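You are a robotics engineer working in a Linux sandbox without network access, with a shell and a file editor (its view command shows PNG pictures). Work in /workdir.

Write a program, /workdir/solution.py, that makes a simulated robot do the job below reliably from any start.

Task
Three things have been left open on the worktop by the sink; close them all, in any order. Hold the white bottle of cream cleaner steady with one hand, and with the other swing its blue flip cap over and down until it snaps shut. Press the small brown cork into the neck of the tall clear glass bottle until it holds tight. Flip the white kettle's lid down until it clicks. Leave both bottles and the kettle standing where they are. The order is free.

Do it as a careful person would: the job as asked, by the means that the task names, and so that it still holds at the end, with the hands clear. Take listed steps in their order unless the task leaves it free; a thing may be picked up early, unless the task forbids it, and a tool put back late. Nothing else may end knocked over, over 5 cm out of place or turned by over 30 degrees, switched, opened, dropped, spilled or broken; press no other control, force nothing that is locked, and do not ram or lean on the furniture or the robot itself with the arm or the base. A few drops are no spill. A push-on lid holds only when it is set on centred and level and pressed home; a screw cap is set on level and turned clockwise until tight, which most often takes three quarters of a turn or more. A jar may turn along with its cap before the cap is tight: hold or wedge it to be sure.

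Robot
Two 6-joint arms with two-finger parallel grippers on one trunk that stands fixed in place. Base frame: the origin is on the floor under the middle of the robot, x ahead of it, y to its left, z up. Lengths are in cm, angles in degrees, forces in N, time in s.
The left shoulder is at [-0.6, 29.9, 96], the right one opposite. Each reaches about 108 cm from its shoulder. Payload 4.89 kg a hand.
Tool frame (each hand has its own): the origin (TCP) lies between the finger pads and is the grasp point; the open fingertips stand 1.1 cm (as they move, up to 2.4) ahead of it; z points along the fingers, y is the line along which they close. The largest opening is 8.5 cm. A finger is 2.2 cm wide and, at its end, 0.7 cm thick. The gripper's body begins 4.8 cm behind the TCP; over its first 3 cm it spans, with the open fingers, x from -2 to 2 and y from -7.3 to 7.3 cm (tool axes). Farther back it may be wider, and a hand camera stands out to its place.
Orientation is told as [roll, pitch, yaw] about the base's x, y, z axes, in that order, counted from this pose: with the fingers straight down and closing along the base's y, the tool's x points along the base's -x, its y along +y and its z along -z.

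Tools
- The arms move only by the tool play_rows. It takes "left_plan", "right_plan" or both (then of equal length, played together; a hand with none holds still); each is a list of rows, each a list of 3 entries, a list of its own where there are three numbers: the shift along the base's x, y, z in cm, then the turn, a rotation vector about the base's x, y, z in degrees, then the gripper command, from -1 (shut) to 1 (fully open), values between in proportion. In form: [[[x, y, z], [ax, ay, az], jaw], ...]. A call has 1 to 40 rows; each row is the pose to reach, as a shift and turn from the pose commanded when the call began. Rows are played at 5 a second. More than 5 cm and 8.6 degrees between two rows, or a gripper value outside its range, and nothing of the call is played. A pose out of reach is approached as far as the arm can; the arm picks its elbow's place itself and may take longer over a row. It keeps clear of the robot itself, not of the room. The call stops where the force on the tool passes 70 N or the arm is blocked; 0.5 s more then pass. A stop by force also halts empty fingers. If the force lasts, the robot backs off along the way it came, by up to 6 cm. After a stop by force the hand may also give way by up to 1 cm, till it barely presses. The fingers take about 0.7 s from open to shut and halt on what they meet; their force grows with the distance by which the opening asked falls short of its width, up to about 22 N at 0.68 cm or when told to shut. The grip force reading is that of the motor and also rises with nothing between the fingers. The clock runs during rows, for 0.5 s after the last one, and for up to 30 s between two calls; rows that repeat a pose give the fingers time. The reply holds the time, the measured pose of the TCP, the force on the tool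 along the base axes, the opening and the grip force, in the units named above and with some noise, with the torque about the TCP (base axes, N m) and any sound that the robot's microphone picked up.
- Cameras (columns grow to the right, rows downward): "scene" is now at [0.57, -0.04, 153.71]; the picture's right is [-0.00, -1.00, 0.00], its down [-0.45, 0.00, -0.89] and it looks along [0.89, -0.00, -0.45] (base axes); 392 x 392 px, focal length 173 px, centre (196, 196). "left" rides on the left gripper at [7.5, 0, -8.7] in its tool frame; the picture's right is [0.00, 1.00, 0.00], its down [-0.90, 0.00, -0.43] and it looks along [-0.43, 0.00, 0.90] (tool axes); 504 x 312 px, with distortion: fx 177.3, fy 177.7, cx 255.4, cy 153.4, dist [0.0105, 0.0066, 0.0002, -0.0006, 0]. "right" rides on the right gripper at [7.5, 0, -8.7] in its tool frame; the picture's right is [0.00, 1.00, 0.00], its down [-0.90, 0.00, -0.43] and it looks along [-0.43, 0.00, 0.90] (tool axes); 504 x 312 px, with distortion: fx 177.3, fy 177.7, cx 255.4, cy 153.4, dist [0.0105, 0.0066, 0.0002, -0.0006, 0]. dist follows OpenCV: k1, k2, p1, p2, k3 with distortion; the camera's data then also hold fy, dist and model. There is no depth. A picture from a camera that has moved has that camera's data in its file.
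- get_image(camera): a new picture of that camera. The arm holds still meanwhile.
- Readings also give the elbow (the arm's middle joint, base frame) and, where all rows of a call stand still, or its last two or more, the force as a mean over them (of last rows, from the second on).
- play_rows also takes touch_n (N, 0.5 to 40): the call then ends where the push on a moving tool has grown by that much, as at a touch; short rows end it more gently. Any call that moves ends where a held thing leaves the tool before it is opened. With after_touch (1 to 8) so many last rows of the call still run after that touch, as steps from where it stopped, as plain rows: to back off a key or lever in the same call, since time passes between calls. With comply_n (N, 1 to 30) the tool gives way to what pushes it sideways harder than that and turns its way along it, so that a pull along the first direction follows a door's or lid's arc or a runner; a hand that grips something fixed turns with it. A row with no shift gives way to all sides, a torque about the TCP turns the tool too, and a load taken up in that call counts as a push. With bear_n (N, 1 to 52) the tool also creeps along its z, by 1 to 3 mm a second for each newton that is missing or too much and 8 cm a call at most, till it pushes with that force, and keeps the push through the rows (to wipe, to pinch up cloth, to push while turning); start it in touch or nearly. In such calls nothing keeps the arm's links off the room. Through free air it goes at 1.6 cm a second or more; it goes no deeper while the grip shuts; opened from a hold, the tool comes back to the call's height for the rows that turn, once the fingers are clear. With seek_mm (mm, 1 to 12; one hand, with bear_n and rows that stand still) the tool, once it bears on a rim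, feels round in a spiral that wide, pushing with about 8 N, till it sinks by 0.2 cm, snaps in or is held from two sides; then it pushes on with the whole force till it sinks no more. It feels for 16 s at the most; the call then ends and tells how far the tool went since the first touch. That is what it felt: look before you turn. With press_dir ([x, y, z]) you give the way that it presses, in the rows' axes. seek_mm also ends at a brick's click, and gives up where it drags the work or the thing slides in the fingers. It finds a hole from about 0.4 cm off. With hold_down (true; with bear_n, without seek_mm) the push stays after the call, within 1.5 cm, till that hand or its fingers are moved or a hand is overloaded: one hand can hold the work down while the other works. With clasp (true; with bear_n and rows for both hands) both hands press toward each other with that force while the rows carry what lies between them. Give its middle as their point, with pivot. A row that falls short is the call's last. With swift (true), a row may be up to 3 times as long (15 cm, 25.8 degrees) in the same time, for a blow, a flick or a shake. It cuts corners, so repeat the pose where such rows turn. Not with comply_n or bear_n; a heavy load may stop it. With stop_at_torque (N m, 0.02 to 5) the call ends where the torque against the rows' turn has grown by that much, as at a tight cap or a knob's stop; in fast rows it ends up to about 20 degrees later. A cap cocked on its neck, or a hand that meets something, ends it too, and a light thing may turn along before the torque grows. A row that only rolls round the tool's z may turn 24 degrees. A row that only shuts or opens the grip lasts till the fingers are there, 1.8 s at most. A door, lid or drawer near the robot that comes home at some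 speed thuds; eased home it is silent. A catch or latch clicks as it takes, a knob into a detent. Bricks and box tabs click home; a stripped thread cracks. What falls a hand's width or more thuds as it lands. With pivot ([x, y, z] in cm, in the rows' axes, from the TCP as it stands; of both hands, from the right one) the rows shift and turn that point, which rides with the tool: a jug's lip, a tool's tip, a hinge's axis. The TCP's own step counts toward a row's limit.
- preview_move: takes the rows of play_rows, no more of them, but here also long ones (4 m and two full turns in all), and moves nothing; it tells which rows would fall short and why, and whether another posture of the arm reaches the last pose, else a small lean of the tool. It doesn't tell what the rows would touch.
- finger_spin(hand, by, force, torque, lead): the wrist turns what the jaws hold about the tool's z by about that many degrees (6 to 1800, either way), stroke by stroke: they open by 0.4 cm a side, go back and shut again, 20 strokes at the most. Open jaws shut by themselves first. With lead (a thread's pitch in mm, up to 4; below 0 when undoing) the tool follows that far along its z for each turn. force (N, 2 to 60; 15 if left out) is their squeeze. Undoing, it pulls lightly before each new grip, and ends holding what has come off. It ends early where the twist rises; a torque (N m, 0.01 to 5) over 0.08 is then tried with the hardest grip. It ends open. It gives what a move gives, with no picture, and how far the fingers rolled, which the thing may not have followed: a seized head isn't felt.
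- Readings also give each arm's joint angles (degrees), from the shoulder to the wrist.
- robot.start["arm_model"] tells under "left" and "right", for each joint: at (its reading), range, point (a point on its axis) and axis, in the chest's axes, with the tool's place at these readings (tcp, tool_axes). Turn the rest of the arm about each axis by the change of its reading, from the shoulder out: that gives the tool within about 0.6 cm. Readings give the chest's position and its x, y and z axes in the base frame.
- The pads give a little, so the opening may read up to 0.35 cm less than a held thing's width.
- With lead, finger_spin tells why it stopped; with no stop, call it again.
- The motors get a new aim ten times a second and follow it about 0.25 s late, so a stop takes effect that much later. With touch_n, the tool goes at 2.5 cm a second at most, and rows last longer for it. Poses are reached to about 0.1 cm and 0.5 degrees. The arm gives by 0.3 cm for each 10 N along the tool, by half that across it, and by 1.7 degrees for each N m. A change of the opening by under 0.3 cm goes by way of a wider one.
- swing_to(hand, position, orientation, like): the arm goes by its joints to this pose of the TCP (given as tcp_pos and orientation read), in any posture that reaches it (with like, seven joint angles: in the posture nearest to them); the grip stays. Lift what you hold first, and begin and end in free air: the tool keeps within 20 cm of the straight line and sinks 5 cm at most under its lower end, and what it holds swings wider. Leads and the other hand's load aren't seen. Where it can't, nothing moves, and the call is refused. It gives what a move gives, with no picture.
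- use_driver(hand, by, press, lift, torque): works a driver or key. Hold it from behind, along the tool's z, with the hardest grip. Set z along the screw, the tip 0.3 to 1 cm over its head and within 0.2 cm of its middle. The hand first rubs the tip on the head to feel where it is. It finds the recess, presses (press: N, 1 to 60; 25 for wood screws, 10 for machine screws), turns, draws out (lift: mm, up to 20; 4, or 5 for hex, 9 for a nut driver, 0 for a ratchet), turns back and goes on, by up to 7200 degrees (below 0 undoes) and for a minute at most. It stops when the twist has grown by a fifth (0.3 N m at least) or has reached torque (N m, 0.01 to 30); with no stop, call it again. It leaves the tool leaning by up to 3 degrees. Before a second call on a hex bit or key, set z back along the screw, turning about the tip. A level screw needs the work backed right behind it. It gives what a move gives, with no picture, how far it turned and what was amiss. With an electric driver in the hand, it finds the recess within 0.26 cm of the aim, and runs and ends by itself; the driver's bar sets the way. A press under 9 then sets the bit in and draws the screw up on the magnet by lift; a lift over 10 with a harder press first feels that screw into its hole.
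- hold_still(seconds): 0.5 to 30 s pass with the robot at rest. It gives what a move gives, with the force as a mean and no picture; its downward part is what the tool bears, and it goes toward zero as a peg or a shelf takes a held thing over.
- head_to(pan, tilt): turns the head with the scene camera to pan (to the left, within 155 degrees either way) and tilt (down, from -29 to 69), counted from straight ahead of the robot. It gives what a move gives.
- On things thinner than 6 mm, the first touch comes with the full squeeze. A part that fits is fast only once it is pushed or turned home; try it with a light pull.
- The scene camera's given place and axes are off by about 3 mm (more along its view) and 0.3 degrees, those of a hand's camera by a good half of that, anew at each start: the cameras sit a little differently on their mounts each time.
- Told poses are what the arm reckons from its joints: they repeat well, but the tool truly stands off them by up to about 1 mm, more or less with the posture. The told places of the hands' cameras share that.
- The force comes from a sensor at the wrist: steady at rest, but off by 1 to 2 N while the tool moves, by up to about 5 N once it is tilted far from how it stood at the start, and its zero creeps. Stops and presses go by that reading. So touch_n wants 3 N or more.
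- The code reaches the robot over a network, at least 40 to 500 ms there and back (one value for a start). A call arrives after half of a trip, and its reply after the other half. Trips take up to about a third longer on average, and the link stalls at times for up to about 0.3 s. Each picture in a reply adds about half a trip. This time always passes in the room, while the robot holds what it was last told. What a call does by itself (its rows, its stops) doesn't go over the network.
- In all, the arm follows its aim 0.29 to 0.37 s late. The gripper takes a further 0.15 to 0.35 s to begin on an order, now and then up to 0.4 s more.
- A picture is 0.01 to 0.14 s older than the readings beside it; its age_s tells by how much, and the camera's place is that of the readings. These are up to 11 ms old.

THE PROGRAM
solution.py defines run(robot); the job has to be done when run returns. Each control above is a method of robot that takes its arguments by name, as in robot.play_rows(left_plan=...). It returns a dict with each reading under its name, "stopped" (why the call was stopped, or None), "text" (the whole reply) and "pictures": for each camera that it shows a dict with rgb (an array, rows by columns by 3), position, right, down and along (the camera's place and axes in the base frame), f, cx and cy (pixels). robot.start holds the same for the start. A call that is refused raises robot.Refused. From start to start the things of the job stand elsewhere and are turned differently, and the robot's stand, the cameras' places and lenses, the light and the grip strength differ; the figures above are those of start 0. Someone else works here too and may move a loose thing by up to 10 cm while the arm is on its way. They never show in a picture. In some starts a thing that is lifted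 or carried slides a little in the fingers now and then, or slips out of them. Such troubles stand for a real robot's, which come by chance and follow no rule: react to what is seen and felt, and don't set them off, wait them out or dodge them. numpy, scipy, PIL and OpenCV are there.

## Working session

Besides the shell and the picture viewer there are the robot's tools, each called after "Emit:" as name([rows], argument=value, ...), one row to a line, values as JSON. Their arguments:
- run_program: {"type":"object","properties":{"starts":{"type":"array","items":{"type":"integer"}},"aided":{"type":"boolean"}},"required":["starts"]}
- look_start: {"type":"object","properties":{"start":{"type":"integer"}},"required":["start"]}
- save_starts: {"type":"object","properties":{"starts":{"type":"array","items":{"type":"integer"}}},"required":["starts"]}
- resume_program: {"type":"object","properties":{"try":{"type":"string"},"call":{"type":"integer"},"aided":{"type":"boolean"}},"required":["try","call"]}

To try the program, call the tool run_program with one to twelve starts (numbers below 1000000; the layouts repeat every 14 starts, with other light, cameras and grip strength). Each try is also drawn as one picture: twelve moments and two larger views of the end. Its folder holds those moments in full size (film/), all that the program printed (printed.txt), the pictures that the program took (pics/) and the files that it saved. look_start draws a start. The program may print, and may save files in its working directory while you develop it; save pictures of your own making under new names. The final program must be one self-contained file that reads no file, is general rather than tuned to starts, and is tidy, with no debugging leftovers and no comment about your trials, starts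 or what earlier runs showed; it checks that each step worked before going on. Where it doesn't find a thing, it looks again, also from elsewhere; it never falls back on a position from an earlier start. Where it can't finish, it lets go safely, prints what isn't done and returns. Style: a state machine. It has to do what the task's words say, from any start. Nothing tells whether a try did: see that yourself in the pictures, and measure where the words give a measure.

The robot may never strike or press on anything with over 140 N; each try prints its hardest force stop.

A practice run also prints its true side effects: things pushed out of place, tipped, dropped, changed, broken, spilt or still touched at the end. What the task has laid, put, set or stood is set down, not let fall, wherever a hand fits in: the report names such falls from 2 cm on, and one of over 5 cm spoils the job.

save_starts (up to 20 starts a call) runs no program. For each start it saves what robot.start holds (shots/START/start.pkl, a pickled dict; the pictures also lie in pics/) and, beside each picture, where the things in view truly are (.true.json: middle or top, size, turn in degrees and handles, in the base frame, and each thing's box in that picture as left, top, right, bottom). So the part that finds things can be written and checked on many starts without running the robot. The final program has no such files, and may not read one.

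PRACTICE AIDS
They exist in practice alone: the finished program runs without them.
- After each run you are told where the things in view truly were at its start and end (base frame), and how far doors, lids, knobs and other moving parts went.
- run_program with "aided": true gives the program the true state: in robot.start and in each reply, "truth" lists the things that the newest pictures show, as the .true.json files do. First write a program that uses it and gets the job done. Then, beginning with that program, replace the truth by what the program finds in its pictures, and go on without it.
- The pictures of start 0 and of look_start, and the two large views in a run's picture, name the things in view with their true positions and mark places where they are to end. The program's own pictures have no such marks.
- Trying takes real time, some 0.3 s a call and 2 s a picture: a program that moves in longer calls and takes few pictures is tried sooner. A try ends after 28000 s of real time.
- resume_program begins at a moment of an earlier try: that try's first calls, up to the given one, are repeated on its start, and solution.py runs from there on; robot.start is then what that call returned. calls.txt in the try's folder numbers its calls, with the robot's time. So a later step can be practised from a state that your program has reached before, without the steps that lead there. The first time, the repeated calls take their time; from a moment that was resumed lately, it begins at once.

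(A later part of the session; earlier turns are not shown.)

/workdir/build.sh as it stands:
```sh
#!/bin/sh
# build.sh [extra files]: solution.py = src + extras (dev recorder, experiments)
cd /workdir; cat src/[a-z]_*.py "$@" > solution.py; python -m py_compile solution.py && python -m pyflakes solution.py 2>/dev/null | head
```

```bash
cd /workdir && cat src/e_things.py; cat exp/hold.py; cat exp/rec.py
```

```text
# ---------------------------------------------------------------------------------------------
# The things of the job
# ---------------------------------------------------------------------------------------------

def find_worktop_front(views):
    """The x of the line where the dark cupboard fronts give way to the white worktop."""
    places = lattice((25.0, 62.0, 0.25), (-25.0, 45.0, 2.0))
    light = middle_of(np.array([value_at(view, lightness, above(places, 0.0)) for view in views]), -1.0)
    rise = ndimage.gaussian_filter1d(np.median(light, axis=1), 3.0, order=1)
    return float(places[rise.argmax(), 0, 0]) - 1.5


class Thing:
    """Something on the worktop.  Its state is x, y and, for most, an azimuth and an angle.

    A subclass gives match, which scores states against views, and guesses, which picks the
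    states to start from on a lattice of places.
    """

    DEPTH = 44.0                    # how far behind the worktop's front it is looked for

    def __init__(self, state, score):
        self.state, self.score = np.array(state, float), score

    @property
    def place(self):
        return above(self.state, 0.0)

    @property
    def middle_seen(self):
        """The middle of that part of it which is matched to the pictures."""
        return above(self.state, self.SIGHT_HEIGHTS[1])

    @property
    def sure(self):
        return self.score >= self.SURE

    @classmethod
    def fit(cls, views, start):
        return cls(*climb(lambda states: cls.match(views, states), start, cls.STEPS))

    @classmethod
    def find(cls, views, front, taken=(), missed=None):
        """The best fit on the worktop outside of the posts in taken, and rather not one that was missed."""
        def merit(thing):
            return (thing.score - (distance_to_posts(thing.place + UP, taken) < 0.5)
                    - (0.15 if missed and thing.distance(missed) < 1.5 else 0.0))

        places = lattice((front, front + cls.DEPTH, cls.SPACING), (-62.0, 62.0, cls.SPACING))
        return max((cls.fit(views, start) for start in cls.guesses(views, places)), key=merit)

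    def refit(self, views):
        return self.fit(views, self.state)

    def stands(self, views):
        """Whether the views show the thing at its known place."""
        found = self.refit(views)
        return found.sure and found.distance(self) < 2.0

    def updated(self, found, views):
        """What is known of the thing now that a new search has found this."""
        return found

    def distance(self, other):
        return np.linalg.norm(self.place - other.place)

    def in_sight(self, view):
        points = above(self.state + np.zeros((3, 1)), 0.0) + np.outer(self.SIGHT_HEIGHTS, UP)
        return sample(view.free, view.project(points)).min() > 0.9


class GlassBottle(Thing):
    NAME = "glass bottle"
    HEIGHT = 35.0
    BODY = [(0.3, 3.0), (20.3, 2.87), (22.1, 2.3), (24.0, 1.0)]
    NECK = [(24.0, 1.0), (34.8, 1.05)]
    SIGHT_HEIGHTS = (0.0, 12.0, 24.0)
    SPACING, STEPS, SURE = 0.8, (0.4, 0.4), 0.4

    @classmethod
    def match(cls, views, states):
        foot = above(states, 0.0)
        return (0.75 * agreement(views, [lathe(foot, UP, cls.BODY)], on_edge, split=4)
                + 0.25 * agreement(views, [lathe(foot, UP, cls.NECK)], on_edge, split=4))

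    @classmethod
    def guesses(cls, views, places):
        return peaks(places, cls.match(views, places), 4)

    def centred(self, view):
        """The bottle's exact place, from a picture taken straight down its axis."""
        def score(xy):
            return roundness(view, above(xy, 20.3), 2.45, 3.35) + roundness(view, above(xy, 30.0), 0.5, 1.2)

        places = self.state + lattice((-1.0, 1.1, 0.25), (-1.0, 1.1, 0.25))
        return GlassBottle(*climb(score, peaks(places, score(places), 1)[0], (0.12, 0.12)))

    def corked(self, view):
        """Whether a picture from above shows something brown in the mouth."""
        spots = above(self.state + lattice((-0.6, 0.7, 0.2), (-0.6, 0.7, 0.2)).reshape(-1, 2), self.HEIGHT + 2.0)
        return middle_of(value_at(view, warmth, spots), 0.0) > 0.45

    def posts(self):
        x, y = self.state
        return [Post(x, y, 3.0, WORKTOP, WORKTOP + 20.5), Post(x, y, 2.4, WORKTOP, WORKTOP + 22.5),
                Post(x, y, 1.4, WORKTOP, WORKTOP + self.HEIGHT)]


class Cleaner(Thing):
    """The azimuth points from the bottle's axis to the hinge; the angle is how far the cap is open."""

    NAME = "cream cleaner"
    HINGE_OUT, HINGE_HEIGHT, OPEN_ANGLE = 2.0, 20.7, 150.0
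    LID_OUT, CAP_TOP = 2.0, 21.5
    THICKNESS, SHOULDER = 4.6, 17.0
    COLLAR = [(19.1, 1.85), (20.3, 1.85)]
    LID = [(0.0, 1.8), (0.8, 1.8)]
    SIGHT_HEIGHTS = (19.0, 20.5, 22.0)
    SPACING, STEPS, SURE = 0.5, (0.4, 0.4, 8.0, 0.0), 0.4

    @classmethod
    def hinge(cls, states):
        return above(states, cls.HINGE_HEIGHT) + cls.HINGE_OUT * heading(states[..., 2])

    @classmethod
    def lid(cls, states):
        back, angle = heading(states[..., 2]), np.radians(states[..., 3, None].clip(min=0.0))
        along = -np.cos(angle) * back + np.sin(angle) * UP
        return lathe(cls.hinge(states) + cls.LID_OUT * along, np.sin(angle) * back + np.cos(angle) * UP, cls.LID)

    @classmethod
    def match(cls, views, states):
        def blue_edge(view, line):
            return 0.6 * step_across(view, line, blueness) + 0.4 * on_edge(view, line)

        return agreement(views, [lathe(above(states, 0.0), UP, cls.COLLAR), cls.lid(states)], blue_edge)

    @classmethod
    def guesses(cls, views, places):
        blue = middle_of(np.array([value_at(view, blueness, above(places, 20.3)) for view in views]), 0.0)
        for spot, back in product(peaks(places, ndimage.gaussian_filter(blue, 2.0), 3), (0.0, 2.0, 3.8)):
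            states = np.array([(*(spot - back * heading(turn)[:2]), turn, cls.OPEN_ANGLE)
                               for turn in range(0, 360, 15)])
            yield states[cls.match(views, states).argmax()]

    @property
    def wide_open(self):
        """Only a cap that is wide open shows clearly where its hinge is."""
        return self.state[3] > 110.0

    @property
    def down(self):
        return self.state[3] < 30.0

    def refit(self, views):
        """From above the angle hardly shows, so the fit leans toward the one that is known."""
        def score(states):
            return self.match(views, states) - 0.001 * np.abs(states[..., 3] - self.state[3])

        return Cleaner(*climb(score, self.state, (0.4, 0.4, 8.0 if self.wide_open else 0.0, 8.0)))

    def updated(self, found, views):
        """The search looks for a cap that is wide open; a lower one keeps its hinge where it was."""
        lowered = [Cleaner([*thing.state[:2], self.state[2], angle], 0.0)
                   for thing, angle in product((self, found), (0.0, 45.0, 90.0))]
        return max((cleaner.refit(views) for cleaner in (found, *lowered)), key=lambda cleaner: cleaner.score)

    def body_posts(self):
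        wide = heading(self.state[2] + 90.0)
        return [Post(*(self.place + side * out * wide)[:2], 2.3, WORKTOP, WORKTOP + top)
                for out, top in ((1.7, 15.0), (0.9, 16.5)) for side in (1, -1)]

    def cap_posts(self):
        x, y, z = self.lid(self.state).centres.mean(0)
        return [Post(*self.state[:2], 2.0, WORKTOP, WORKTOP + self.CAP_TOP), Post(x, y, 2.0, z - 1.3, z + 1.3)]

    def posts(self):
        return self.body_posts() + self.cap_posts()


class Kettle(Thing):
    """The azimuth points from the handle to the spout; the angle is how far the lid is open."""

    NAME = "kettle"
    HINGE_BACK, HINGE_HEIGHT, OPEN_ANGLE = 7.6, 24.4, 82.0
    BODY = [(2.0, 7.9), (24.2, 7.15)]
    RIM = [(24.2, 7.15)]
    BASE = [(1.8, 7.9), (2.3, 8.0)]
    LID = [(-0.25, 6.4), (0.15, 6.7), (0.5, 5.8)]
    LID_OUT, KNOB_OUT, LID_TOP = 6.8, 9.3, 27.15
    SIGHT_HEIGHTS = (5.0, 15.0, 25.0)
    SPACING, STEPS, SURE = 1.2, (0.6, 0.6, 5.0, 0.0), 0.3

    @classmethod
    def hinge(cls, states):
        return above(states, cls.HINGE_HEIGHT) - cls.HINGE_BACK * heading(states[..., 2])

    @classmethod
    def lid(cls, states):
        ahead, angle = heading(states[..., 2]), np.radians(states[..., 3, None])
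        along = np.cos(angle) * ahead + np.sin(angle) * UP
        return lathe(cls.hinge(states) + cls.LID_OUT * along, np.cos(angle) * UP - np.sin(angle) * ahead, cls.LID)

    @classmethod
    def match_body(cls, views, states):
        return np.mean([agreement(views, [lathe(above(states, 0.0), UP, profile)], on_edge)
                        for profile in (cls.BODY, cls.RIM, cls.BASE)], 0)

    @classmethod
    def match_lid(cls, views, states):
        return agreement(views, [cls.lid(states)], on_edge)

    @classmethod
    def match(cls, views, states):
        return 0.6 * cls.match_body(views, states) + 0.4 * cls.match_lid(views, states)

    @classmethod
    def guesses(cls, views, places):
        for spot in peaks(places, cls.match_body(views, places), 4):
            spot = climb(lambda states: cls.match_body(views, states), spot, cls.STEPS[:2], 3)[0]
            states = np.array([(*spot, turn, cls.OPEN_ANGLE) for turn in range(0, 360, 6)])
            yield states[cls.match_lid(views, states).argmax()]

    def refit(self, views):
        return Kettle(*climb(lambda states: self.match_body(views, states), self.state, (0.6, 0.6, 0.0, 0.0)))

    def updated(self, found, views):
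        """A lid that is down does not show where its hinge is."""
        return self if self.stands(views) and not found.lid_up(views) else found

    def lid_up(self, views):
        return self.match_lid(views, np.array([*self.state[:3], self.OPEN_ANGLE])) > 0.3

    def body_posts(self):
        ahead = heading(self.state[2])
        return [Post(*(self.place + out * ahead)[:2], radius, WORKTOP, WORKTOP + 25.5)
                for out, radius in ((0.0, 8.0), (7.5, 2.5), (-10.5, 3.0))]

    def posts(self):
        middle, across = self.lid(self.state).centres[0], heading(self.state[2] + 90.0)
        top = middle[2] + self.LID_TOP - self.HINGE_HEIGHT + 4.5 * np.sin(np.radians(self.state[3]))
        return self.body_posts() + [Post(*(middle + out * across)[:2], 3.0, WORKTOP, top) for out in (-4, 0, 4)]


class Cork(Thing):
    """The azimuth and the angle (up from level) give the way from its head to its stem."""

    NAME = "cork"
    RADIUS, HALF_HEAD, STEM_END = 1.14, 1.07, 2.42
    HEAD = [(-HALF_HEAD, RADIUS), (HALF_HEAD, RADIUS)]
    STEM = [(HALF_HEAD, 0.6), (STEM_END, 0.6)]
    UPRIGHT, LYING, UPSIDE_DOWN = -90.0, 0.0, 90.0
    SIGHT_HEIGHTS = (0.5, 1.5, 2.5)
    DEPTH, SPACING, STEPS, SURE = 34.0, 0.5, (0.3, 0.3, 10.0, 0.0), 0.4

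    @classmethod
    def middle(cls, states):
        """The middle of the head."""
        level = np.interp(states[..., 3], (cls.UPRIGHT, cls.LYING, cls.UPSIDE_DOWN),
                          (cls.STEM_END, cls.RADIUS, cls.HALF_HEAD))
        return above(states, 0.0) + level[..., None] * UP

    @classmethod
    def stem(cls, states):
        angle = np.radians(states[..., 3, None])
        return np.cos(angle) * heading(states[..., 2]) + np.sin(angle) * UP

    @classmethod
    def match(cls, views, states):
        """Only the three best views count, since so small a thing is often hidden."""
        def brown_edge(view, line):
            return 0.6 * np.tanh(step_across(view, line, warmth, 2.0) / 0.35) + 0.4 * on_edge(view, line)

        solids = [lathe(cls.middle(states), cls.stem(states), profile) for profile in (cls.HEAD, cls.STEM)]
        return np.sort([agreement([view], solids, brown_edge) for view in views], 0)[-3:].mean(0)

    @classmethod
    def best_near(cls, views, spot, angle):
        """The state to start from for a cork at this angle, somewhere near a spot."""
        turns = (0.0, 360.0 if angle == cls.LYING else 1.0, 20.0)
        states = lattice((-1.2, 1.3, 0.4), (-1.2, 1.3, 0.4), turns, (0, 1)).reshape(-1, 4) + [*spot, 0.0, angle]
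        return states[cls.match(views, states).argmax()]

    @classmethod
    def guesses(cls, views, places):
        """Warm specks with bare worktop round them.  From afar, upside down looks like upright."""
        ring = np.abs(np.linalg.norm(lattice((-7, 8, 1), (-7, 8, 1)), axis=-1) - 6) < 0.6
        lone = []
        for view in views:
            warm = value_at(view, warmth, above(places, 1.6))
            around = ndimage.percentile_filter(np.nan_to_num(warm, nan=1.0), 80, footprint=ring, mode="nearest")
            lone.append(ndimage.gaussian_filter(np.nan_to_num(warm), 1.0) - around.clip(min=0))
        for spot, angle in product(peaks(places, np.sort(lone, 0)[-3:].mean(0), 6), (cls.UPRIGHT, cls.LYING)):
            yield cls.best_near(views, spot, angle)

    def examine(self, views):
        """The cork in whichever posture fits best, from close views in two directions."""
        return max((self.fit(views, self.best_near(views, self.state[:2], angle))
                    for angle in (self.UPRIGHT, self.LYING, self.UPSIDE_DOWN)), key=lambda cork: cork.score)

    @classmethod
    def head_near(cls, view, expected):
        """Where the middle of an upright cork's head is seen, at the height at which it is expected."""
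        def dark_edge(view, line):
            return -step_across(view, line, lightness, 1.0)

        middle = climb(lambda middles: agreement([view], [lathe(middles, -UP, cls.HEAD)], dark_edge, split=3),
                       expected, (0.12, 0.12, 0.5))[0]
        ray = middle - view.origin
        return view.origin + ray * (expected[2] - view.origin[2]) / ray[2]

    def posts(self):
        return [Post(*self.state[:2], self.RADIUS, WORKTOP, self.middle(self.state)[2] + self.RADIUS)]




# ---- experiment: forced families of holds
def run(robot):
    J=Job(robot); b=J.body; rng=np.random.default_rng(int(robot.start['pictures']['scene']['rgb'].sum()))
    G=Planner.cleaner_grasps
    def g(self):
        for c,p in G(self):
            turn=(azimuth_of(p.R[:,2])-self.things[Cleaner].state[2])%180
            fam='shoulder' if p.p[2]>105 else 'flat' if abs(turn-90)<1 else 'skew'
            if fam==FAMILY: yield c+rng.uniform(0,3),p
    Planner.cleaner_grasps=g
    if ANYGAP: Cleaner.THICKNESS=property(lambda s:0)
    def tell(w):
        T={t['name']:t for t in robot.get_image(camera='scene')['truth']}.get('cream cleaner')
        print(w,T and (T['centre'],T['yaw'],T['tilt']))
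    grip=Body.grip
    def gr(self,side,gap):
        if J.hold and gap==0: tell('before')
        r=grip(self,side,gap)
        if J.hold and gap==0:
            R=J.hold.work[-1].R; print('turn %.0f tilt %.0f gap %.2f'%((azimuth_of(R[:,2])-J.things[Cleaner].state[2]+180)%360-180,np.degrees(np.arccos(-R[2,2])),r),'F',b.force(side)); tell('held')
            if ANYGAP: Cleaner.THICKNESS=r
        return r
    Body.grip=gr
    J.done|={Kettle,Cork}; Job.TRIES=2
    J.run()


# ---- dev recorder
import pickle, sys, time
np.set_printoptions(precision=2,suppress=True,linewidth=200)
_n=[0]
def _who():
    f=sys._getframe(2); names=[]
    while f and f.f_code.co_name!='run': names.append(f.f_code.co_name); f=f.f_back
    return names[-1] if names else 'run'
def _rec(self,camera):
    r=self._note(self.robot.get_image(camera=camera)); p=r['pictures'][camera]
    balls=Balls(*map(np.concatenate, zip(*map(self.balls, SIDES))))
    _n[0]+=1
    pickle.dump(dict(p,truth=r.get('truth'),cam=camera,reply={k:v for k,v in self.reply.items() if k not in('pictures','text')}),open(f'v{_n[0]:02d}_{_who()}.pkl','wb'))
    _log(f'look v{_n[0]:02d} {camera} {_who()}')
    return View(p,balls)
Body.look=_rec
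def _log(*a): print(*a,file=open('log.txt','a'))
_play=Body._play
def _p(self,side,places,axes,**o):
    s=_play(self,side,places,axes,**o); r=self.reply
    _log(f"{r['t']:6.1f} {_who()} {side[0]} n{len(places)}",{k:round(float(v),1) for k,v in o.items() if k!='press_dir'} or '',r[side+'_tcp_pos'],'err',np.array(r[side+'_tcp_pos'])-places[-1],'F',self.force(side),'gap',r[side+'_opening'],r[side+'_gripper_force'],r.get('heard') or '',(r['stopped'] or '')[:110])
    return s
Body._play=_p
def _wrap(cls,name,show,static=False):
    f=getattr(cls,name)
    def g(*a,**k):
        r=f(*a,**k); _log('  ',name,*show(r,*a)); return r
    setattr(cls,name,staticmethod(g) if static else g)
for _k in (Kettle,Cleaner,GlassBottle,Cork):
    _wrap(_k,'refit',lambda r,s,v:(type(s).__name__,r.state,'%.2f'%r.score,'d%.2f'%r.distance(s)))
_wrap(GlassBottle,'centred',lambda r,s,v:(r.state,'%.2f'%r.score,'cam',v.origin))
_wrap(GlassBottle,'corked',lambda r,s,v:(r,middle_of(value_at(v,warmth,above(s.state+lattice((-0.6,0.7,0.2),(-0.6,0.7,0.2)).reshape(-1,2),37.)),0.)))
_wrap(Cork,'examine',lambda r,s,v:(r.state,'%.2f'%r.score))
_wrap(Cork,'head_near',lambda r,v,e:(r-e,),True)
_wrap(Kettle,'lid_up',lambda r,s,v:('%.2f'%s.match_lid(v,np.array([*s.state[:3],82.0])),))
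_wrap(Job,'take_stock',lambda r,s,v:['front %.1f'%s.body.room.front]+[f'{k.__name__}{t.state} {t.score:.2f}' for k,t in s.things.items()])
_first=Planner.first
def _f(plans,purpose):
    r=_first(plans,purpose)
    for p in ([r] if isinstance(r,Plan) else r):
        if isinstance(p,Plan):
            R=p.work[0].R; z=R[:,2]; tilt=np.degrees(np.arccos(np.clip(-z[2],-1,1))); az=azimuth_of(z) if tilt>1 else 0
            _log('   plan',purpose,'%s c%.1f az%.0f t%.0f r%.0f %s'%(p.side[0],p.cost,az,tilt,np.degrees(Rotation.from_matrix(attitude(az,tilt).T@R).as_rotvec()[2]),p.descent[0].p-p.work[0].p))
    return r
Planner.first=staticmethod(_f)
```

```bash
cd /workdir && cat src/a_geometry.py src/b_arm.py src/c_body.py
```

```text
"""Close the cream cleaner's flip cap, cork the glass bottle and shut the kettle's lid.

Lengths are in cm and forces in N, in the robot's base frame.  Things are found by fitting
their known shapes to the camera pictures; every arm path is checked against a model of the
room before it is played.  The job itself is the state machine at the end of the file.
"""
import heapq
from collections import namedtuple
from itertools import islice, permutations, product

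import cv2
import numpy as np
from scipy import ndimage
from scipy.spatial.transform import Rotation

# ---------------------------------------------------------------------------------------------
# Geometry
# ---------------------------------------------------------------------------------------------

WORKTOP = 90.0                      # height of the worktop
SKYLINE = WORKTOP + 38.5            # nothing on the worktop is taller than this
UP = np.array([0.0, 0.0, 1.0])
FINGERS_DOWN = np.diag([-1.0, 1.0, -1.0])
CAMERA_IN_TOOL = np.array([7.5, 0.0, -8.7])
FULL_GAP = 8.5

Pose = namedtuple("Pose", "p R")


def unit(v):
    return v / np.linalg.norm(v, axis=-1, keepdims=True)


def heading(azimuth):
    """The level unit vector(s) at this azimuth (degrees)."""
    a = np.radians(azimuth)
    return np.stack([np.cos(a), np.sin(a), np.zeros_like(a)], -1)


def azimuth_of(v):
    return np.degrees(np.arctan2(v[1], v[0]))


def above(xy, height):
    """The point(s) at this height over the worktop."""
    xy = np.asarray(xy, float)
    return np.concatenate([xy[..., :2], np.full(xy.shape[:-1] + (1,), WORKTOP + height)], -1)


def attitude(azimuth, tilt, roll=0.0):
    """Tool axes with the fingers leaning by tilt from straight down toward azimuth.

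    With roll 0 the hand camera is on the under side, with roll 180 on the upper side.
    """
    lean = Rotation.from_euler("ZY", [azimuth, -tilt], degrees=True).as_matrix()
    return lean @ FINGERS_DOWN @ Rotation.from_euler("z", roll, degrees=True).as_matrix()


def turn_between(a, b):
    """The rotation vector (degrees) that takes the axes a to the axes b."""
    return Rotation.from_matrix(b @ np.swapaxes(a, -1, -2)).as_rotvec(degrees=True)


def interpolate(poses, step, turn_step):
    """Positions and axes along the straight lines through the poses, without the first pose."""
    places, axes = [], []
    for a, b in zip(poses, poses[1:]):
        turn = np.zeros(3) if a.R is b.R else turn_between(a.R, b.R)
        count = max(1, int(np.ceil(max(np.linalg.norm(b.p - a.p) / step,
                                       np.linalg.norm(turn) / turn_step))))
        share = np.arange(1, count + 1)[:, None] / count
        places.append(a.p + share * (b.p - a.p))
        axes.append(Rotation.from_rotvec(share * turn, degrees=True).as_matrix() @ a.R)
    return np.concatenate(places), np.concatenate(axes)


def tip_ahead(gap):
    """How far the fingertips stand ahead of the TCP at this opening."""
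    return 2.4 - 1.3 * (gap / FULL_GAP) ** 2.5


def leaning(azimuth, forward, sideways, roll):
    """Tool axes with the fingers leaning from straight down toward azimuth and to the left of it."""
    aside = Rotation.from_rotvec(sideways * heading(azimuth), degrees=True).as_matrix()
    return aside @ attitude(azimuth, forward, roll)


def leading_edge(axes, push):
    """From the TCP to the lower edge of the shut fingertips that leads in the level direction push."""
    corners = np.array(list(product((-1.1, 1.1), (-0.7, 0.7), tip_ahead(0.0) - np.array([0.0, 1.0])))) @ axes.T
    lowest = corners[corners[:, 2] < corners[:, 2].min() + 0.25].mean(0)
    return lowest + push * ((corners @ push).max() - lowest @ push)


# ---------------------------------------------------------------------------------------------
# Models of the arms and of the room
# ---------------------------------------------------------------------------------------------

Balls = namedtuple("Balls", "centres radii")
Post = namedtuple("Post", "x y radius bottom top")
FINGER_BALLS = 12                   # the first balls of an arm are its finger pads


def hand_balls(gap):
    """Balls (x, y, z, radius in the tool frame) that fill the hand, its camera and the wrist."""
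    tip, pad = tip_ahead(gap), gap / 2 + 0.35
    balls = [(x, side * pad, tip - back, 0.65)
             for side in (1, -1) for x in (0.55, -0.55) for back in (0.5, 1.7, 3.0)]
    for side in (1, -1):
        balls += [(0, side * (pad + 0.7), tip - 4.8, 1.6), (0, side * (3.2 + gap / 4), -6.3, 2.1),
                  (0, side * (3.0 + gap / 6), -8.8, 2.1)]
    balls += [(0, 0, -7.0, 2.3), (7.9, 0, -10.3, 3.0), (4.8, 0, -12.0, 2.2)]
    balls += [(0, 0, -z, 4.0) for z in (9.8, 12.5, 15.0, 18.0, 21.0)] + [(0, 0, -25.5, 5.4)]
    return np.array(balls)


class Arm:
    """Kinematics of one arm (the right one mirrors the left).  Joint values are in radians."""

    LIMITS = np.radians([[-150, -75, 14, 12, 25, -168], [150, 100, 150, 240, 143, 168]])

    def __init__(self, side, model, chest):
        self.mirror = np.array([1.0, 1.0 if side == "left" else -1.0, 1.0])
        point = np.array(model["point"]) + chest
        across = np.array(model["axis"][1])
        link = point[4] - point[3]
        self.base = point[0] * self.mirror
        self.upper = np.linalg.norm(np.cross(point[3] - point[1], across))
        self.fore = np.linalg.norm(np.cross(link, across))
        self.offset = abs((point[5] - point[0]) @ across)
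        knuckle, tool = np.array(model["axis"][5]), np.array(model["axis"][6])
        self.knuckle = abs((point[6] - point[5]) @ knuckle)
        self.hand = abs((np.array(model["tcp"]) + chest - point[5]) @ tool)

    def _reflect(self, axes):
        return axes * self.mirror[:, None] * self.mirror

    def inverse(self, places, axes):
        """Joint values for tool poses, with the elbow up; NaN where a pose is out of reach."""
        axes = self._reflect(axes)
        tool_x, tool_z = axes[..., 0], axes[..., 2]
        wrist = places * self.mirror - self.hand * tool_z - self.base
        with np.errstate(invalid="ignore", divide="ignore"):
            pan = (-np.arcsin(self.offset / np.hypot(wrist[..., 0], wrist[..., 1]))
                   - np.arctan2(wrist[..., 1], wrist[..., 0]))
            out = heading(-np.degrees(pan))
            across = np.cross(UP, out)
            swing = np.arcsin(np.sum(tool_z * across, -1))
            link = unit(np.cross(tool_z, across))
            reach = np.sum((wrist - self.knuckle * link) * out, -1)
            rise = wrist[..., 2] - self.knuckle * link[..., 2]
            elbow = np.arccos((reach ** 2 + rise ** 2 - self.upper ** 2 - self.fore ** 2)
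                              / (2 * self.upper * self.fore))
            lift = np.arctan2(reach, rise) - np.arctan2(self.fore * np.sin(elbow),
                                                        self.upper + self.fore * np.cos(elbow))
            bend = lift + elbow + np.pi / 2 - np.arctan2(np.sum(link * out, -1), link[..., 2])
            roll = np.arctan2(np.sum(tool_x * np.cross(tool_z, link), -1), -np.sum(tool_x * link, -1))
        return np.stack([pan, lift, elbow, bend, swing + np.pi / 2, roll], -1)

    def allows(self, joints):
        """Whether these joint values are all within the arm's comfortable range."""
        return np.all((joints >= self.LIMITS[0]) & (joints <= self.LIMITS[1]), -1)

    def _skeleton(self, joints):
        pan, lift, elbow, bend, swing, roll = (joints[..., i, None] for i in range(6))
        out = heading(-np.degrees(pan[..., 0]))
        across = np.cross(UP, out)

        def leaning(angle):
            return np.sin(angle) * out + np.cos(angle) * UP

        link = leaning(lift + elbow - bend + np.pi / 2)
        middle = self.base + self.upper * leaning(lift)
        wrist = middle + self.fore * leaning(lift + elbow)
        tool_z = np.sin(swing) * np.cross(across, link) - np.cos(swing) * across
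        tool_x = np.sin(roll) * np.cross(tool_z, link) - np.cos(roll) * link
        place = wrist - self.offset * across + self.knuckle * link + self.hand * tool_z
        return across, link, middle, wrist, place, np.stack([tool_x, np.cross(tool_z, tool_x), tool_z], -1)

    def forward(self, joints):
        place, axes = self._skeleton(joints)[-2:]
        return place * self.mirror, self._reflect(axes)

    def balls(self, joints, gap):
        """Balls that fill the whole arm at these joint values."""
        across, link, middle, wrist, place, axes = self._skeleton(joints)
        hand = hand_balls(gap)
        centres = [place[..., None, :] + hand[:, :3] @ np.swapaxes(axes, -1, -2)]
        radii = [hand[:, 3]]
        aside = self.offset * across
        for a, b, radius, count in ((wrist - aside - 2 * link, wrist - aside + self.knuckle * link, 5.6, 4),
                                    (wrist + 2 * across, wrist - aside, 6.0, 5),
                                    (middle, wrist, 6.9, 9),
                                    (middle, middle - 1.2 * aside, 7.4, 4),
                                    (self.base - aside, middle - aside, 6.8, 8)):
            centres.append(a[..., None, :] + np.linspace(0, 1, count)[:, None] * (b - a)[..., None, :])
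            radii.append(np.full(count, radius))
        return Balls(np.concatenate(centres, -2) * self.mirror, np.concatenate(radii))


def distance_to_posts(points, posts):
    """Distance from each point to the nearest of some upright cylinders."""
    if not posts:
        return np.full(points.shape[:-1], np.inf)
    x, y, radius, bottom, top = np.array(posts).T
    level = np.hypot(points[..., 0, None] - x, points[..., 1, None] - y) - radius
    rise = np.maximum(points[..., 2, None] - top, bottom - points[..., 2, None])
    outside = np.hypot(np.maximum(level, 0), np.maximum(rise, 0))
    return (outside + np.minimum(np.maximum(level, rise), 0)).min(-1)


def distance_to_step(points, front, top):
    """Distance from each point to the block that lies beyond x = front and under z = top."""
    ahead, rise = front - points[..., 0], points[..., 2] - top
    return np.hypot(np.maximum(ahead, 0), np.maximum(rise, 0)) + np.minimum(np.maximum(ahead, rise), 0)


def distance_between(a, b):
    """Least distance between two sets of balls, for each posture of the first."""
    squares = np.sum(a.centres ** 2, -1)[..., None] + np.sum(b.centres ** 2, -1) - 2 * a.centres @ b.centres.T
    return ((np.sqrt(np.maximum(squares, 0)) - b.radii).min(-1) - a.radii).min(-1)


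class Room:
    """The worktop with the clutter along its back, the wall and the robot's own mast."""

    MAST = [Post(-4.0, 0.0, 10.0, 0.0, 165.0)]

    def __init__(self, front):
        self.front = front

    def clearance(self, balls, posts, fingers_near=()):
        """Least distance of the arm from the room and from the posts, for each posture.

        The finger pads need only half the room.  They may come near the worktop, and they may
        touch the posts in fingers_near.
        """
        points = balls.centres
        free = np.minimum.reduce([distance_to_step(points, self.front + 36.0, WORKTOP + 20.5),
                                  distance_to_step(points, self.front + 48.0, np.inf),
                                  distance_to_posts(points, list(posts) + self.MAST)])
        handled = np.minimum(distance_to_posts(points, list(fingers_near)),
                             distance_to_step(points, self.front, WORKTOP))
        handled[..., :FINGER_BALLS] = np.inf
        clear = np.minimum(free, handled) - balls.radii
        clear[..., :FINGER_BALLS] *= 2.0
        return clear.min(-1)

    def headroom(self, balls):
        """Least distance of the arm from the space in which anything on the worktop may stand."""
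        over = (distance_to_step(balls.centres, self.front, SKYLINE) - balls.radii).min(-1)
        return np.minimum(over, self.clearance(balls, []))


# ---------------------------------------------------------------------------------------------
# The robot: pictures, readings and checked moves
# ---------------------------------------------------------------------------------------------

SIDES = ("left", "right")
OTHER = {"left": "right", "right": "left"}


class Setback(Exception):
    """A step did not go as planned; the state machine recovers and tries again."""


class View:
    """One picture with its camera's geometry and the pixels that the robot does not cover."""

    def __init__(self, picture, robot_balls):
        self.rgb = picture["rgb"].astype(np.float32)
        self.origin = np.array(picture["position"], float)
        u, _, vt = np.linalg.svd(np.array([picture["right"], picture["down"], picture["along"]], float))
        self.axes = u @ vt
        self.focal = np.array([picture["f"], picture.get("fy", picture["f"])])
        self.centre = np.array([picture["cx"], picture["cy"]])
        self.dist = np.array(picture.get("dist", np.zeros(5)), float)
        self.free = self._uncovered(robot_balls)
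        self.layers = {}

    def _uncovered(self, balls):
        rows, columns = self.rgb.shape[:2]
        rays = self.rays(np.stack(np.meshgrid(np.arange(0, columns, 2), np.arange(0, rows, 2)), -1))
        covered = np.zeros(rays.shape[:2], bool)
        for offset, radius in zip(balls.centres - self.origin, balls.radii):
            reach = offset @ offset - radius ** 2
            if reach > 4.0 ** 2:
                covered |= rays @ offset > np.sqrt(reach)
        free = cv2.resize((~covered).astype(np.uint8), (columns, rows), interpolation=cv2.INTER_NEAREST)
        return cv2.erode(free, np.ones((5, 5), np.uint8), borderValue=0).astype(np.float32)

    def project(self, points):
        """Pixels (column, row) of points; those behind the camera land far outside the picture."""
        local = (points - self.origin) @ self.axes.T
        depth = np.maximum(local[..., 2], 1e-3)
        x, y = np.clip(local[..., 0] / depth, -9, 9), np.clip(local[..., 1] / depth, -9, 9)
        k1, k2, p1, p2, k3 = self.dist
        r2 = x * x + y * y
        gain = 1 + r2 * (k1 + r2 * (k2 + r2 * k3))
        bent = np.stack([x * gain + 2 * p1 * x * y + p2 * (r2 + 2 * x * x),
                         y * gain + 2 * p2 * x * y + p1 * (r2 + 2 * y * y)], -1)
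        return bent * self.focal + self.centre

    def rays(self, pixels):
        matrix = np.diag([*self.focal, 1.0])
        matrix[:2, 2] = self.centre
        flat = cv2.undistortPoints(np.array(pixels, float).reshape(-1, 1, 2), matrix, self.dist)
        flat = flat.reshape(np.shape(pixels))
        return unit(np.concatenate([flat, np.ones(flat.shape[:-1] + (1,))], -1) @ self.axes)

    def layer(self, function):
        """A map computed from this picture, kept for later use."""
        if function not in self.layers:
            self.layers[function] = function(self.rgb).astype(np.float32)
        return self.layers[function]


class Body:
    """Both arms, the head and the cameras, with the latest readings and the sounds heard."""

    STEP, TURN_STEP = 4.0, 7.5      # longest row in free air

    def __init__(self, robot):
        self.robot = robot
        self.reply = robot.start
        chest = np.array(robot.start["chest position"])
        self.arm = {side: Arm(side, robot.start["arm_model"][side], chest) for side in SIDES}
        self.aim = {side: self.pose(side) for side in SIDES}
        self.jaw = {side: self.gap(side) for side in SIDES}
        self.room = Room(front=35.0)
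        self.sounds = []

    # Readings

    def pose(self, side):
        turn = Rotation.from_euler("xyz", self.reply[side + "_orientation"], degrees=True)
        return Pose(np.array(self.reply[side + "_tcp_pos"], float), turn.as_matrix() @ FINGERS_DOWN)

    def tip_height(self, side):
        """How far the shut fingertips are over the worktop."""
        place, axes = self.pose(side)
        return (place + leading_edge(axes, np.zeros(3)))[2] - WORKTOP

    def joints(self, side):
        return self.arm[side].inverse(*self.pose(side))

    def gap(self, side):
        return self.reply[side + "_opening"]

    def force(self, side):
        return np.array(self.reply.get(side + "_mean force", self.reply[side + "_ft_force"]), float)

    def balls(self, side):
        return self.arm[side].balls(np.radians(np.delete(self.reply[side + "_joint angles"], 2)), self.gap(side))

    def listen(self):
        """All that was heard since the last time of asking."""
        heard, self.sounds = " ".join(self.sounds), []
        return heard

    def _note(self, reply):
        if reply.get("heard"):
            self.sounds.append(str(reply["heard"]))
        return reply

    # Pictures

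    def look(self, camera):
        picture = self._note(self.robot.get_image(camera=camera))["pictures"][camera]
        return View(picture, Balls(*map(np.concatenate, zip(*map(self.balls, SIDES)))))

    def face(self, point):
        """Turn the head toward a point and take a picture."""
        offset = point - self.robot.start["pictures"]["scene"]["position"]
        tilt = np.degrees(np.arctan2(-offset[2], np.hypot(*offset[:2])))
        self.reply = self._note(self.robot.head_to(pan=float(azimuth_of(offset)), tilt=float(tilt)))
        return self.look("scene")

    # Moves

    def _play(self, side, places, axes, **options):
        """Play poses as rows; tell whether the call was stopped."""
        aim = self.aim[side]
        jaw = float(np.clip(2 * self.jaw[side] / FULL_GAP - 1, -1, 1))
        rows = [[shift.tolist(), turn.tolist(), jaw]
                for shift, turn in zip(places - aim.p, turn_between(aim.R, axes))]
        self.reply = self._note(self.robot.play_rows(**{side + "_plan": rows}, **options))
        now, last = self.pose(side), Pose(places[-1], axes[-1])
        self.aim[side] = Pose(last.p if np.linalg.norm(now.p - last.p) < 0.15 else now.p,
                              last.R if np.linalg.norm(turn_between(now.R, last.R)) < 0.8 else now.R)
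        return bool(self.reply["stopped"])

    def _play_all(self, side, places, axes, **options):
        for first in range(0, len(places), 22):
            if self._play(side, places[first:first + 22], axes[first:first + 22], **options):
                raise Setback(f"the {side} hand was stopped on its way")
        if np.linalg.norm(self.pose(side).p - places[-1]) > 1.0:
            raise Setback(f"the {side} hand fell short of its aim")

    def follow(self, side, poses, step=STEP, **options):
        """Move the hand along straight lines through the poses."""
        self._play_all(side, *interpolate([self.aim[side], *poses], step, self.TURN_STEP), **options)

    def shifted(self, side, shift):
        return Pose(self.aim[side].p + shift, self.aim[side].R)

    def feel(self, side, shift, force, step=0.2):
        """Move the hand slowly by shift; tell whether it met something on the way."""
        places, axes = interpolate([self.aim[side], self.shifted(side, shift)],
                                   max(step, np.linalg.norm(shift) / 39), self.TURN_STEP)
        return self._play(side, places, axes, touch_n=force)

    def stay(self, side, rows, shift=0.0, **options):
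        """Rest for some rows, after a small shift if one is given."""
        aim = self.shifted(side, shift)
        self._play(side, np.array([aim.p] * rows), np.array([aim.R] * rows), **options)

    def press_down(self, side, force, rows=7):
        self.stay(side, rows, bear_n=force, press_dir=[0, 0, -1])

    def grip(self, side, gap):
        """Ask for this opening of the fingers and tell the one that they reach."""
        self.jaw[side] = gap
        self.stay(side, 3)
        return self.gap(side)

    def settle(self, side, place):
        """Bring the hand's measured position as near to a place as the arm can."""
        for _ in range(3):
            error = place - self.pose(side).p
            if np.linalg.norm(error) < 0.05:
                break
            self.follow(side, [self.shifted(side, error)], step=1.5)

    def route(self, side, start, end, other):
        """Joint values that lead from start to end over everything on the worktop, or None."""
        arm = self.arm[side]

        def margin(joints):
            balls = arm.balls(joints, FULL_GAP)
            return np.minimum(self.room.headroom(balls), distance_between(balls, other) - 3.0)

        def drawn_in(joints):
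            return np.array([joints[0], *np.radians([-15.0, 62.0]),
                             joints[3] + np.radians(47.0) - joints[1] - joints[2], *joints[4:]])

        least = min(1.0, margin(start), margin(end)) - 0.6
        for vias in ([], [drawn_in((start + end) / 2)], [drawn_in(end)], [drawn_in(start), drawn_in(end)]):
            corners = [start, *vias, end]
            path = np.concatenate([[start]] + [np.linspace(a, b, 30)[1:] for a, b in zip(corners, corners[1:])])
            if margin(path).min() >= least:
                return path
        return None

    def travel(self, side, goal):
        """Swing the hand by its joints to the goal, over everything on the worktop."""
        arm = self.arm[side]
        path = self.route(side, self.joints(side), arm.inverse(*goal), self.balls(OTHER[side]))
        if path is None:
            raise Setback(f"there is no free way for the {side} arm")
        places, axes = arm.forward(path)
        effort = np.cumsum([0, *np.maximum(
            np.linalg.norm(np.diff(places, axis=0), axis=1) / self.STEP,
            np.linalg.norm(turn_between(axes[:-1], axes[1:]), axis=1) / self.TURN_STEP)])
        marks = np.linspace(0, effort[-1], int(effort[-1]) + 2)[1:]
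        self._play_all(side, *arm.forward(np.stack([np.interp(marks, effort, q) for q in path.T], -1)))

    def rest(self, side):
        """The hand's resting pose, out of the other arm's way."""
        return Pose(np.array([34.0, 52.0, SKYLINE + 12.0]) * self.arm[side].mirror, FINGERS_DOWN)

    def park(self, side):
        if np.linalg.norm(self.pose(side).p - self.rest(side).p) > 1.0:
            self.travel(side, self.rest(side))
```

```bash
cd /workdir && cat src/d_vision.py; ls runs | tail -30; cat tools/sum.py
```

```text
# ---------------------------------------------------------------------------------------------
# Matching shapes to pictures
# ---------------------------------------------------------------------------------------------

Solid = namedtuple("Solid", "centres axis radii")       # the convex hull of parallel rings
Outline = namedtuple("Outline", "pixels normals lengths")


def lathe(origin, axis, profile):
    """The solid turned about an axis from (distance along it, radius) pairs."""
    along, radii = np.array(profile, float).T
    axis = np.broadcast_to(axis, np.broadcast_shapes(np.shape(origin), np.shape(axis)))
    return Solid(origin[..., None, :] + along[:, None] * axis[..., None, :], axis, radii)


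def outline(view, solid, corners=20, split=3):
    """Points along the solid's silhouette in a picture, with their outward normals."""
    centres = solid.centres - view.origin
    ray = unit(centres.mean(-2))
    first = unit(np.cross(view.axes[1], ray))
    angles = np.linspace(0, 2 * np.pi, corners, endpoint=False)[:, None]
    outward = np.cos(angles) * first[..., None, :] + np.sin(angles) * np.cross(ray, first)[..., None, :]
    axis = solid.axis[..., None, :]
    spokes = unit(outward - np.sum(outward * axis, -1, keepdims=True) * axis + 1e-9)
    points = centres[..., None, :, :] + solid.radii[:, None] * spokes[..., None, :]
    extent = (np.einsum("...kmi,...ki->...km", points, outward)
              / np.maximum(np.einsum("...kmi,...i->...km", points, ray), 1e-3))
    hull = np.take_along_axis(points, extent.argmax(-1)[..., None, None], -2)[..., 0, :]
    start = view.project(hull + view.origin)
    side = np.roll(start, -1, -2) - start
    length = np.linalg.norm(side, axis=-1) + 1e-9
    normal = side[..., ::-1] * [1, -1] / length[..., None]
    shares = (np.arange(split)[:, None] + 0.5) / split
    pixels = start[..., None, :] + shares * side[..., None, :]
    return Outline(pixels.reshape(*length.shape[:-1], -1, 2), np.repeat(normal, split, -2),
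                   np.repeat(length, split, -1))


def joint_outline(view, solids, split):
    """The silhouette of solids that are joined; points that lie inside of it get no length."""
    lines = [outline(view, solid, split=split) for solid in solids]
    lengths = [line.lengths for line in lines]
    for (i, line), (_, cover) in permutations(enumerate(lines), 2):
        beyond = (line.pixels @ np.swapaxes(cover.normals, -1, -2)
                  - np.sum(cover.pixels * cover.normals, -1)[..., None, :])
        lengths[i] = lengths[i] * np.clip(beyond.max(-1) + 0.5, 0, 1)
    return Outline(np.concatenate([line.pixels for line in lines], -2),
                   np.concatenate([line.normals for line in lines], -2), np.concatenate(lengths, -1))


def sample(image, pixels):
    """Values of an image at these pixels; zero outside of it."""
    flat = pixels.reshape(-1, 2)
    grid = np.zeros((-(-len(flat) // 256) * 256, 2), np.float32)
    grid[:len(flat)] = np.clip(flat, -1e3, 1e4)
    values = cv2.remap(image, grid.reshape(-1, 256, 2), None, cv2.INTER_LINEAR)
    return values.reshape(len(grid), -1)[:len(flat)].reshape(pixels.shape[:-1] + image.shape[2:])


def balanced(rgb):
    """The picture with its bright parts, mostly white worktop, scaled to a neutral 1."""
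    pixels = rgb[::4, ::4].reshape(-1, 3)
    level = pixels.sum(1)
    low, high = np.percentile(level, [65, 92])
    return rgb / (pixels[(level >= low) & (level <= high)].mean(0) + 1.0)


def lightness(rgb):
    return np.log(cv2.GaussianBlur(balanced(rgb).mean(-1), (0, 0), 0.6) + 0.08)


def blueness(rgb):
    red, green, blue = cv2.split(cv2.GaussianBlur(balanced(rgb), (0, 0), 0.6))
    rest = (red + green) / 2
    return np.clip(((blue - rest) / (blue + rest + 0.12) - 0.08) / 0.3, 0, 1)


def warmth(rgb):
    """About 0 on the worktop and in its shadows, up to 1 on what is brown or beige."""
    red, _, blue = cv2.split(cv2.GaussianBlur(balanced(rgb), (0, 0), 0.8))
    return np.tanh((red - blue) / (red + blue + 0.15) / 0.1)


def edge_field(rgb):
    """Strength and direction of edges of either sign, as a vector at twice their angle."""
    smooth = cv2.GaussianBlur(np.log(balanced(rgb) + 0.1), (0, 0), 0.8)
    dx, dy = (cv2.Sobel(smooth, cv2.CV_32F, *order, scale=1 / 8) for order in ((1, 0), (0, 1)))
    field = np.dstack([(dx * dx - dy * dy).mean(-1), (2 * dx * dy).mean(-1)])
    return cv2.GaussianBlur(field / ((dx * dx + dy * dy).mean(-1) + 0.02 ** 2)[..., None], (0, 0), 0.8)


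def on_edge(view, line):
    """How well the picture's edges run along the outline at each of its points, from -1 to 1."""
    field = sample(view.layer(edge_field), line.pixels)
    x, y = line.normals[..., 0], line.normals[..., 1]
    return field[..., 0] * (x * x - y * y) + field[..., 1] * 2 * x * y


def step_across(view, line, layer, reach=1.3):
    """How much higher a layer is just inside the outline than just outside, at each of its points."""
    image = view.layer(layer)
    return sample(image, line.pixels - reach * line.normals) - sample(image, line.pixels + reach * line.normals)


def agreement(views, solids, evidence, split=2):
    """The mean of some evidence along those parts of the solids' outline that are in sight."""
    total = seen = 0.0
    for view in views:
        line = joint_outline(view, solids, split)
        weights = sample(view.free, line.pixels) * line.lengths / line.lengths.sum(-1, keepdims=True)
        total = total + np.sum(weights * evidence(view, line), -1)
        seen = seen + weights.sum(-1)
    return total / np.maximum(seen, 0.7 * len(views))


def roundness(view, centres, low, high):
    """How strongly the picture's edges form level circles about these centres, with radii from low to high."""
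    rings = np.linspace(low, high, 12)[:, None, None] * heading(np.arange(0.0, 360.0, 7.5))
    steps = np.diff(sample(view.layer(lightness), view.project(centres[..., None, None, :] + rings)), axis=-2)
    return np.sum(np.tanh(steps / 0.05).mean(-1) ** 2, -1)


def value_at(view, layer, points):
    """A layer's values at these points, NaN where they are out of sight."""
    pixels = view.project(points)
    return np.where(sample(view.free, pixels) > 0.9, sample(view.layer(layer), pixels), np.nan)


def middle_of(values, default):
    """The median over the first axis of the values that are known."""
    return np.ma.filled(np.ma.median(np.ma.masked_invalid(values), axis=0), default)


def lattice(*ranges):
    return np.stack(np.meshgrid(*(np.arange(*r) for r in ranges), indexing="ij"), -1)


def peaks(places, scores, count):
    """The places of the highest local maxima of scores on a lattice."""
    summit = scores == ndimage.maximum_filter(scores, 5)
    return places[summit][np.argsort(-scores[summit])[:count]]


def climb(score, start, steps, rounds=5):
    """Raise a score, which takes many guesses at once, by ever finer lattice searches."""
    best, steps = np.array(start, float), np.array(steps, float)
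    moves = np.array(list(product(*((0, -1, 1) if step else (0,) for step in steps))))
    for _ in range(rounds):
        for _ in range(4):
            values = score(best + moves * steps)
            best = best + moves[values.argmax()] * steps
            if values.argmax() == 0:
                break
        steps = steps / 2
    return best, float(values.max())


028_start5
029_start11
029_start2
029_start5
030_start0
030_start1
030_start7
030_start9
031_start10
031_start3
031_start6
032_start126
032_start127
032_start128
032_start129
032_start130
032_start131
032_start132
032_start133
032_start134
032_start135
032_start136
032_start137
033_start0
033_start10
033_start12
033_start3
033_start8
034_start10
035_start10
import sys,re,glob
for r in sys.argv[1:]:
    L=open(r+'/log.txt').read().split('\n'); out=r.split('/')[-1]
    for i,l in enumerate(L):
        if 'head_near' in l: out+=' F'+l.split('head_near')[1].strip().replace('  ',' ')
        m=re.search(r"seat_cork . n\d+ \{'touch_n.*?\[([-\d.]+), ([-\d.]+), ([-\d.]+)\] err \[ *\S+ +\S+ +([-\d.]+) *\].*gap (\S+) (\S+)",l)
        if m: out+=' depth %.2f gap %s grip %s'%(2.0-float(m[4]),m[5],m[6])
        if 'seat_cork' in l and 'bear_n' in l: out+=' snap' if 'snap' in l else ' NOSNAP'
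        if 'centred' in l: c=l.split(']')[1].split()[0]; out+=' c'+c
        if 'lid_up' in l: out+=' lid'+l.split()[1]
        if 'snap_cap' in l and 'touch_n' in l: out+=' cap'+(' click' if 'click' in l else ' -')
        if 'pop' in l or 'thud' in l: out+=' POP/THUD'
    sc={}
    for l in L:
        m=re.search(r'refit (\w+) .*\] (\S+) d(\S+)',l)
        if m: sc.setdefault(m[1][:2],[]).append(float(m[2]))
    print(out,' min',{k:min(v) for k,v in sc.items()})
```

```bash
cd /workdir && (cat exp/hold.py; echo "FAMILY='skew'; ANYGAP=True") > tmp/f.py && ./build.sh exp/rec.py tmp/f.py && echo built
```

```text
built
```

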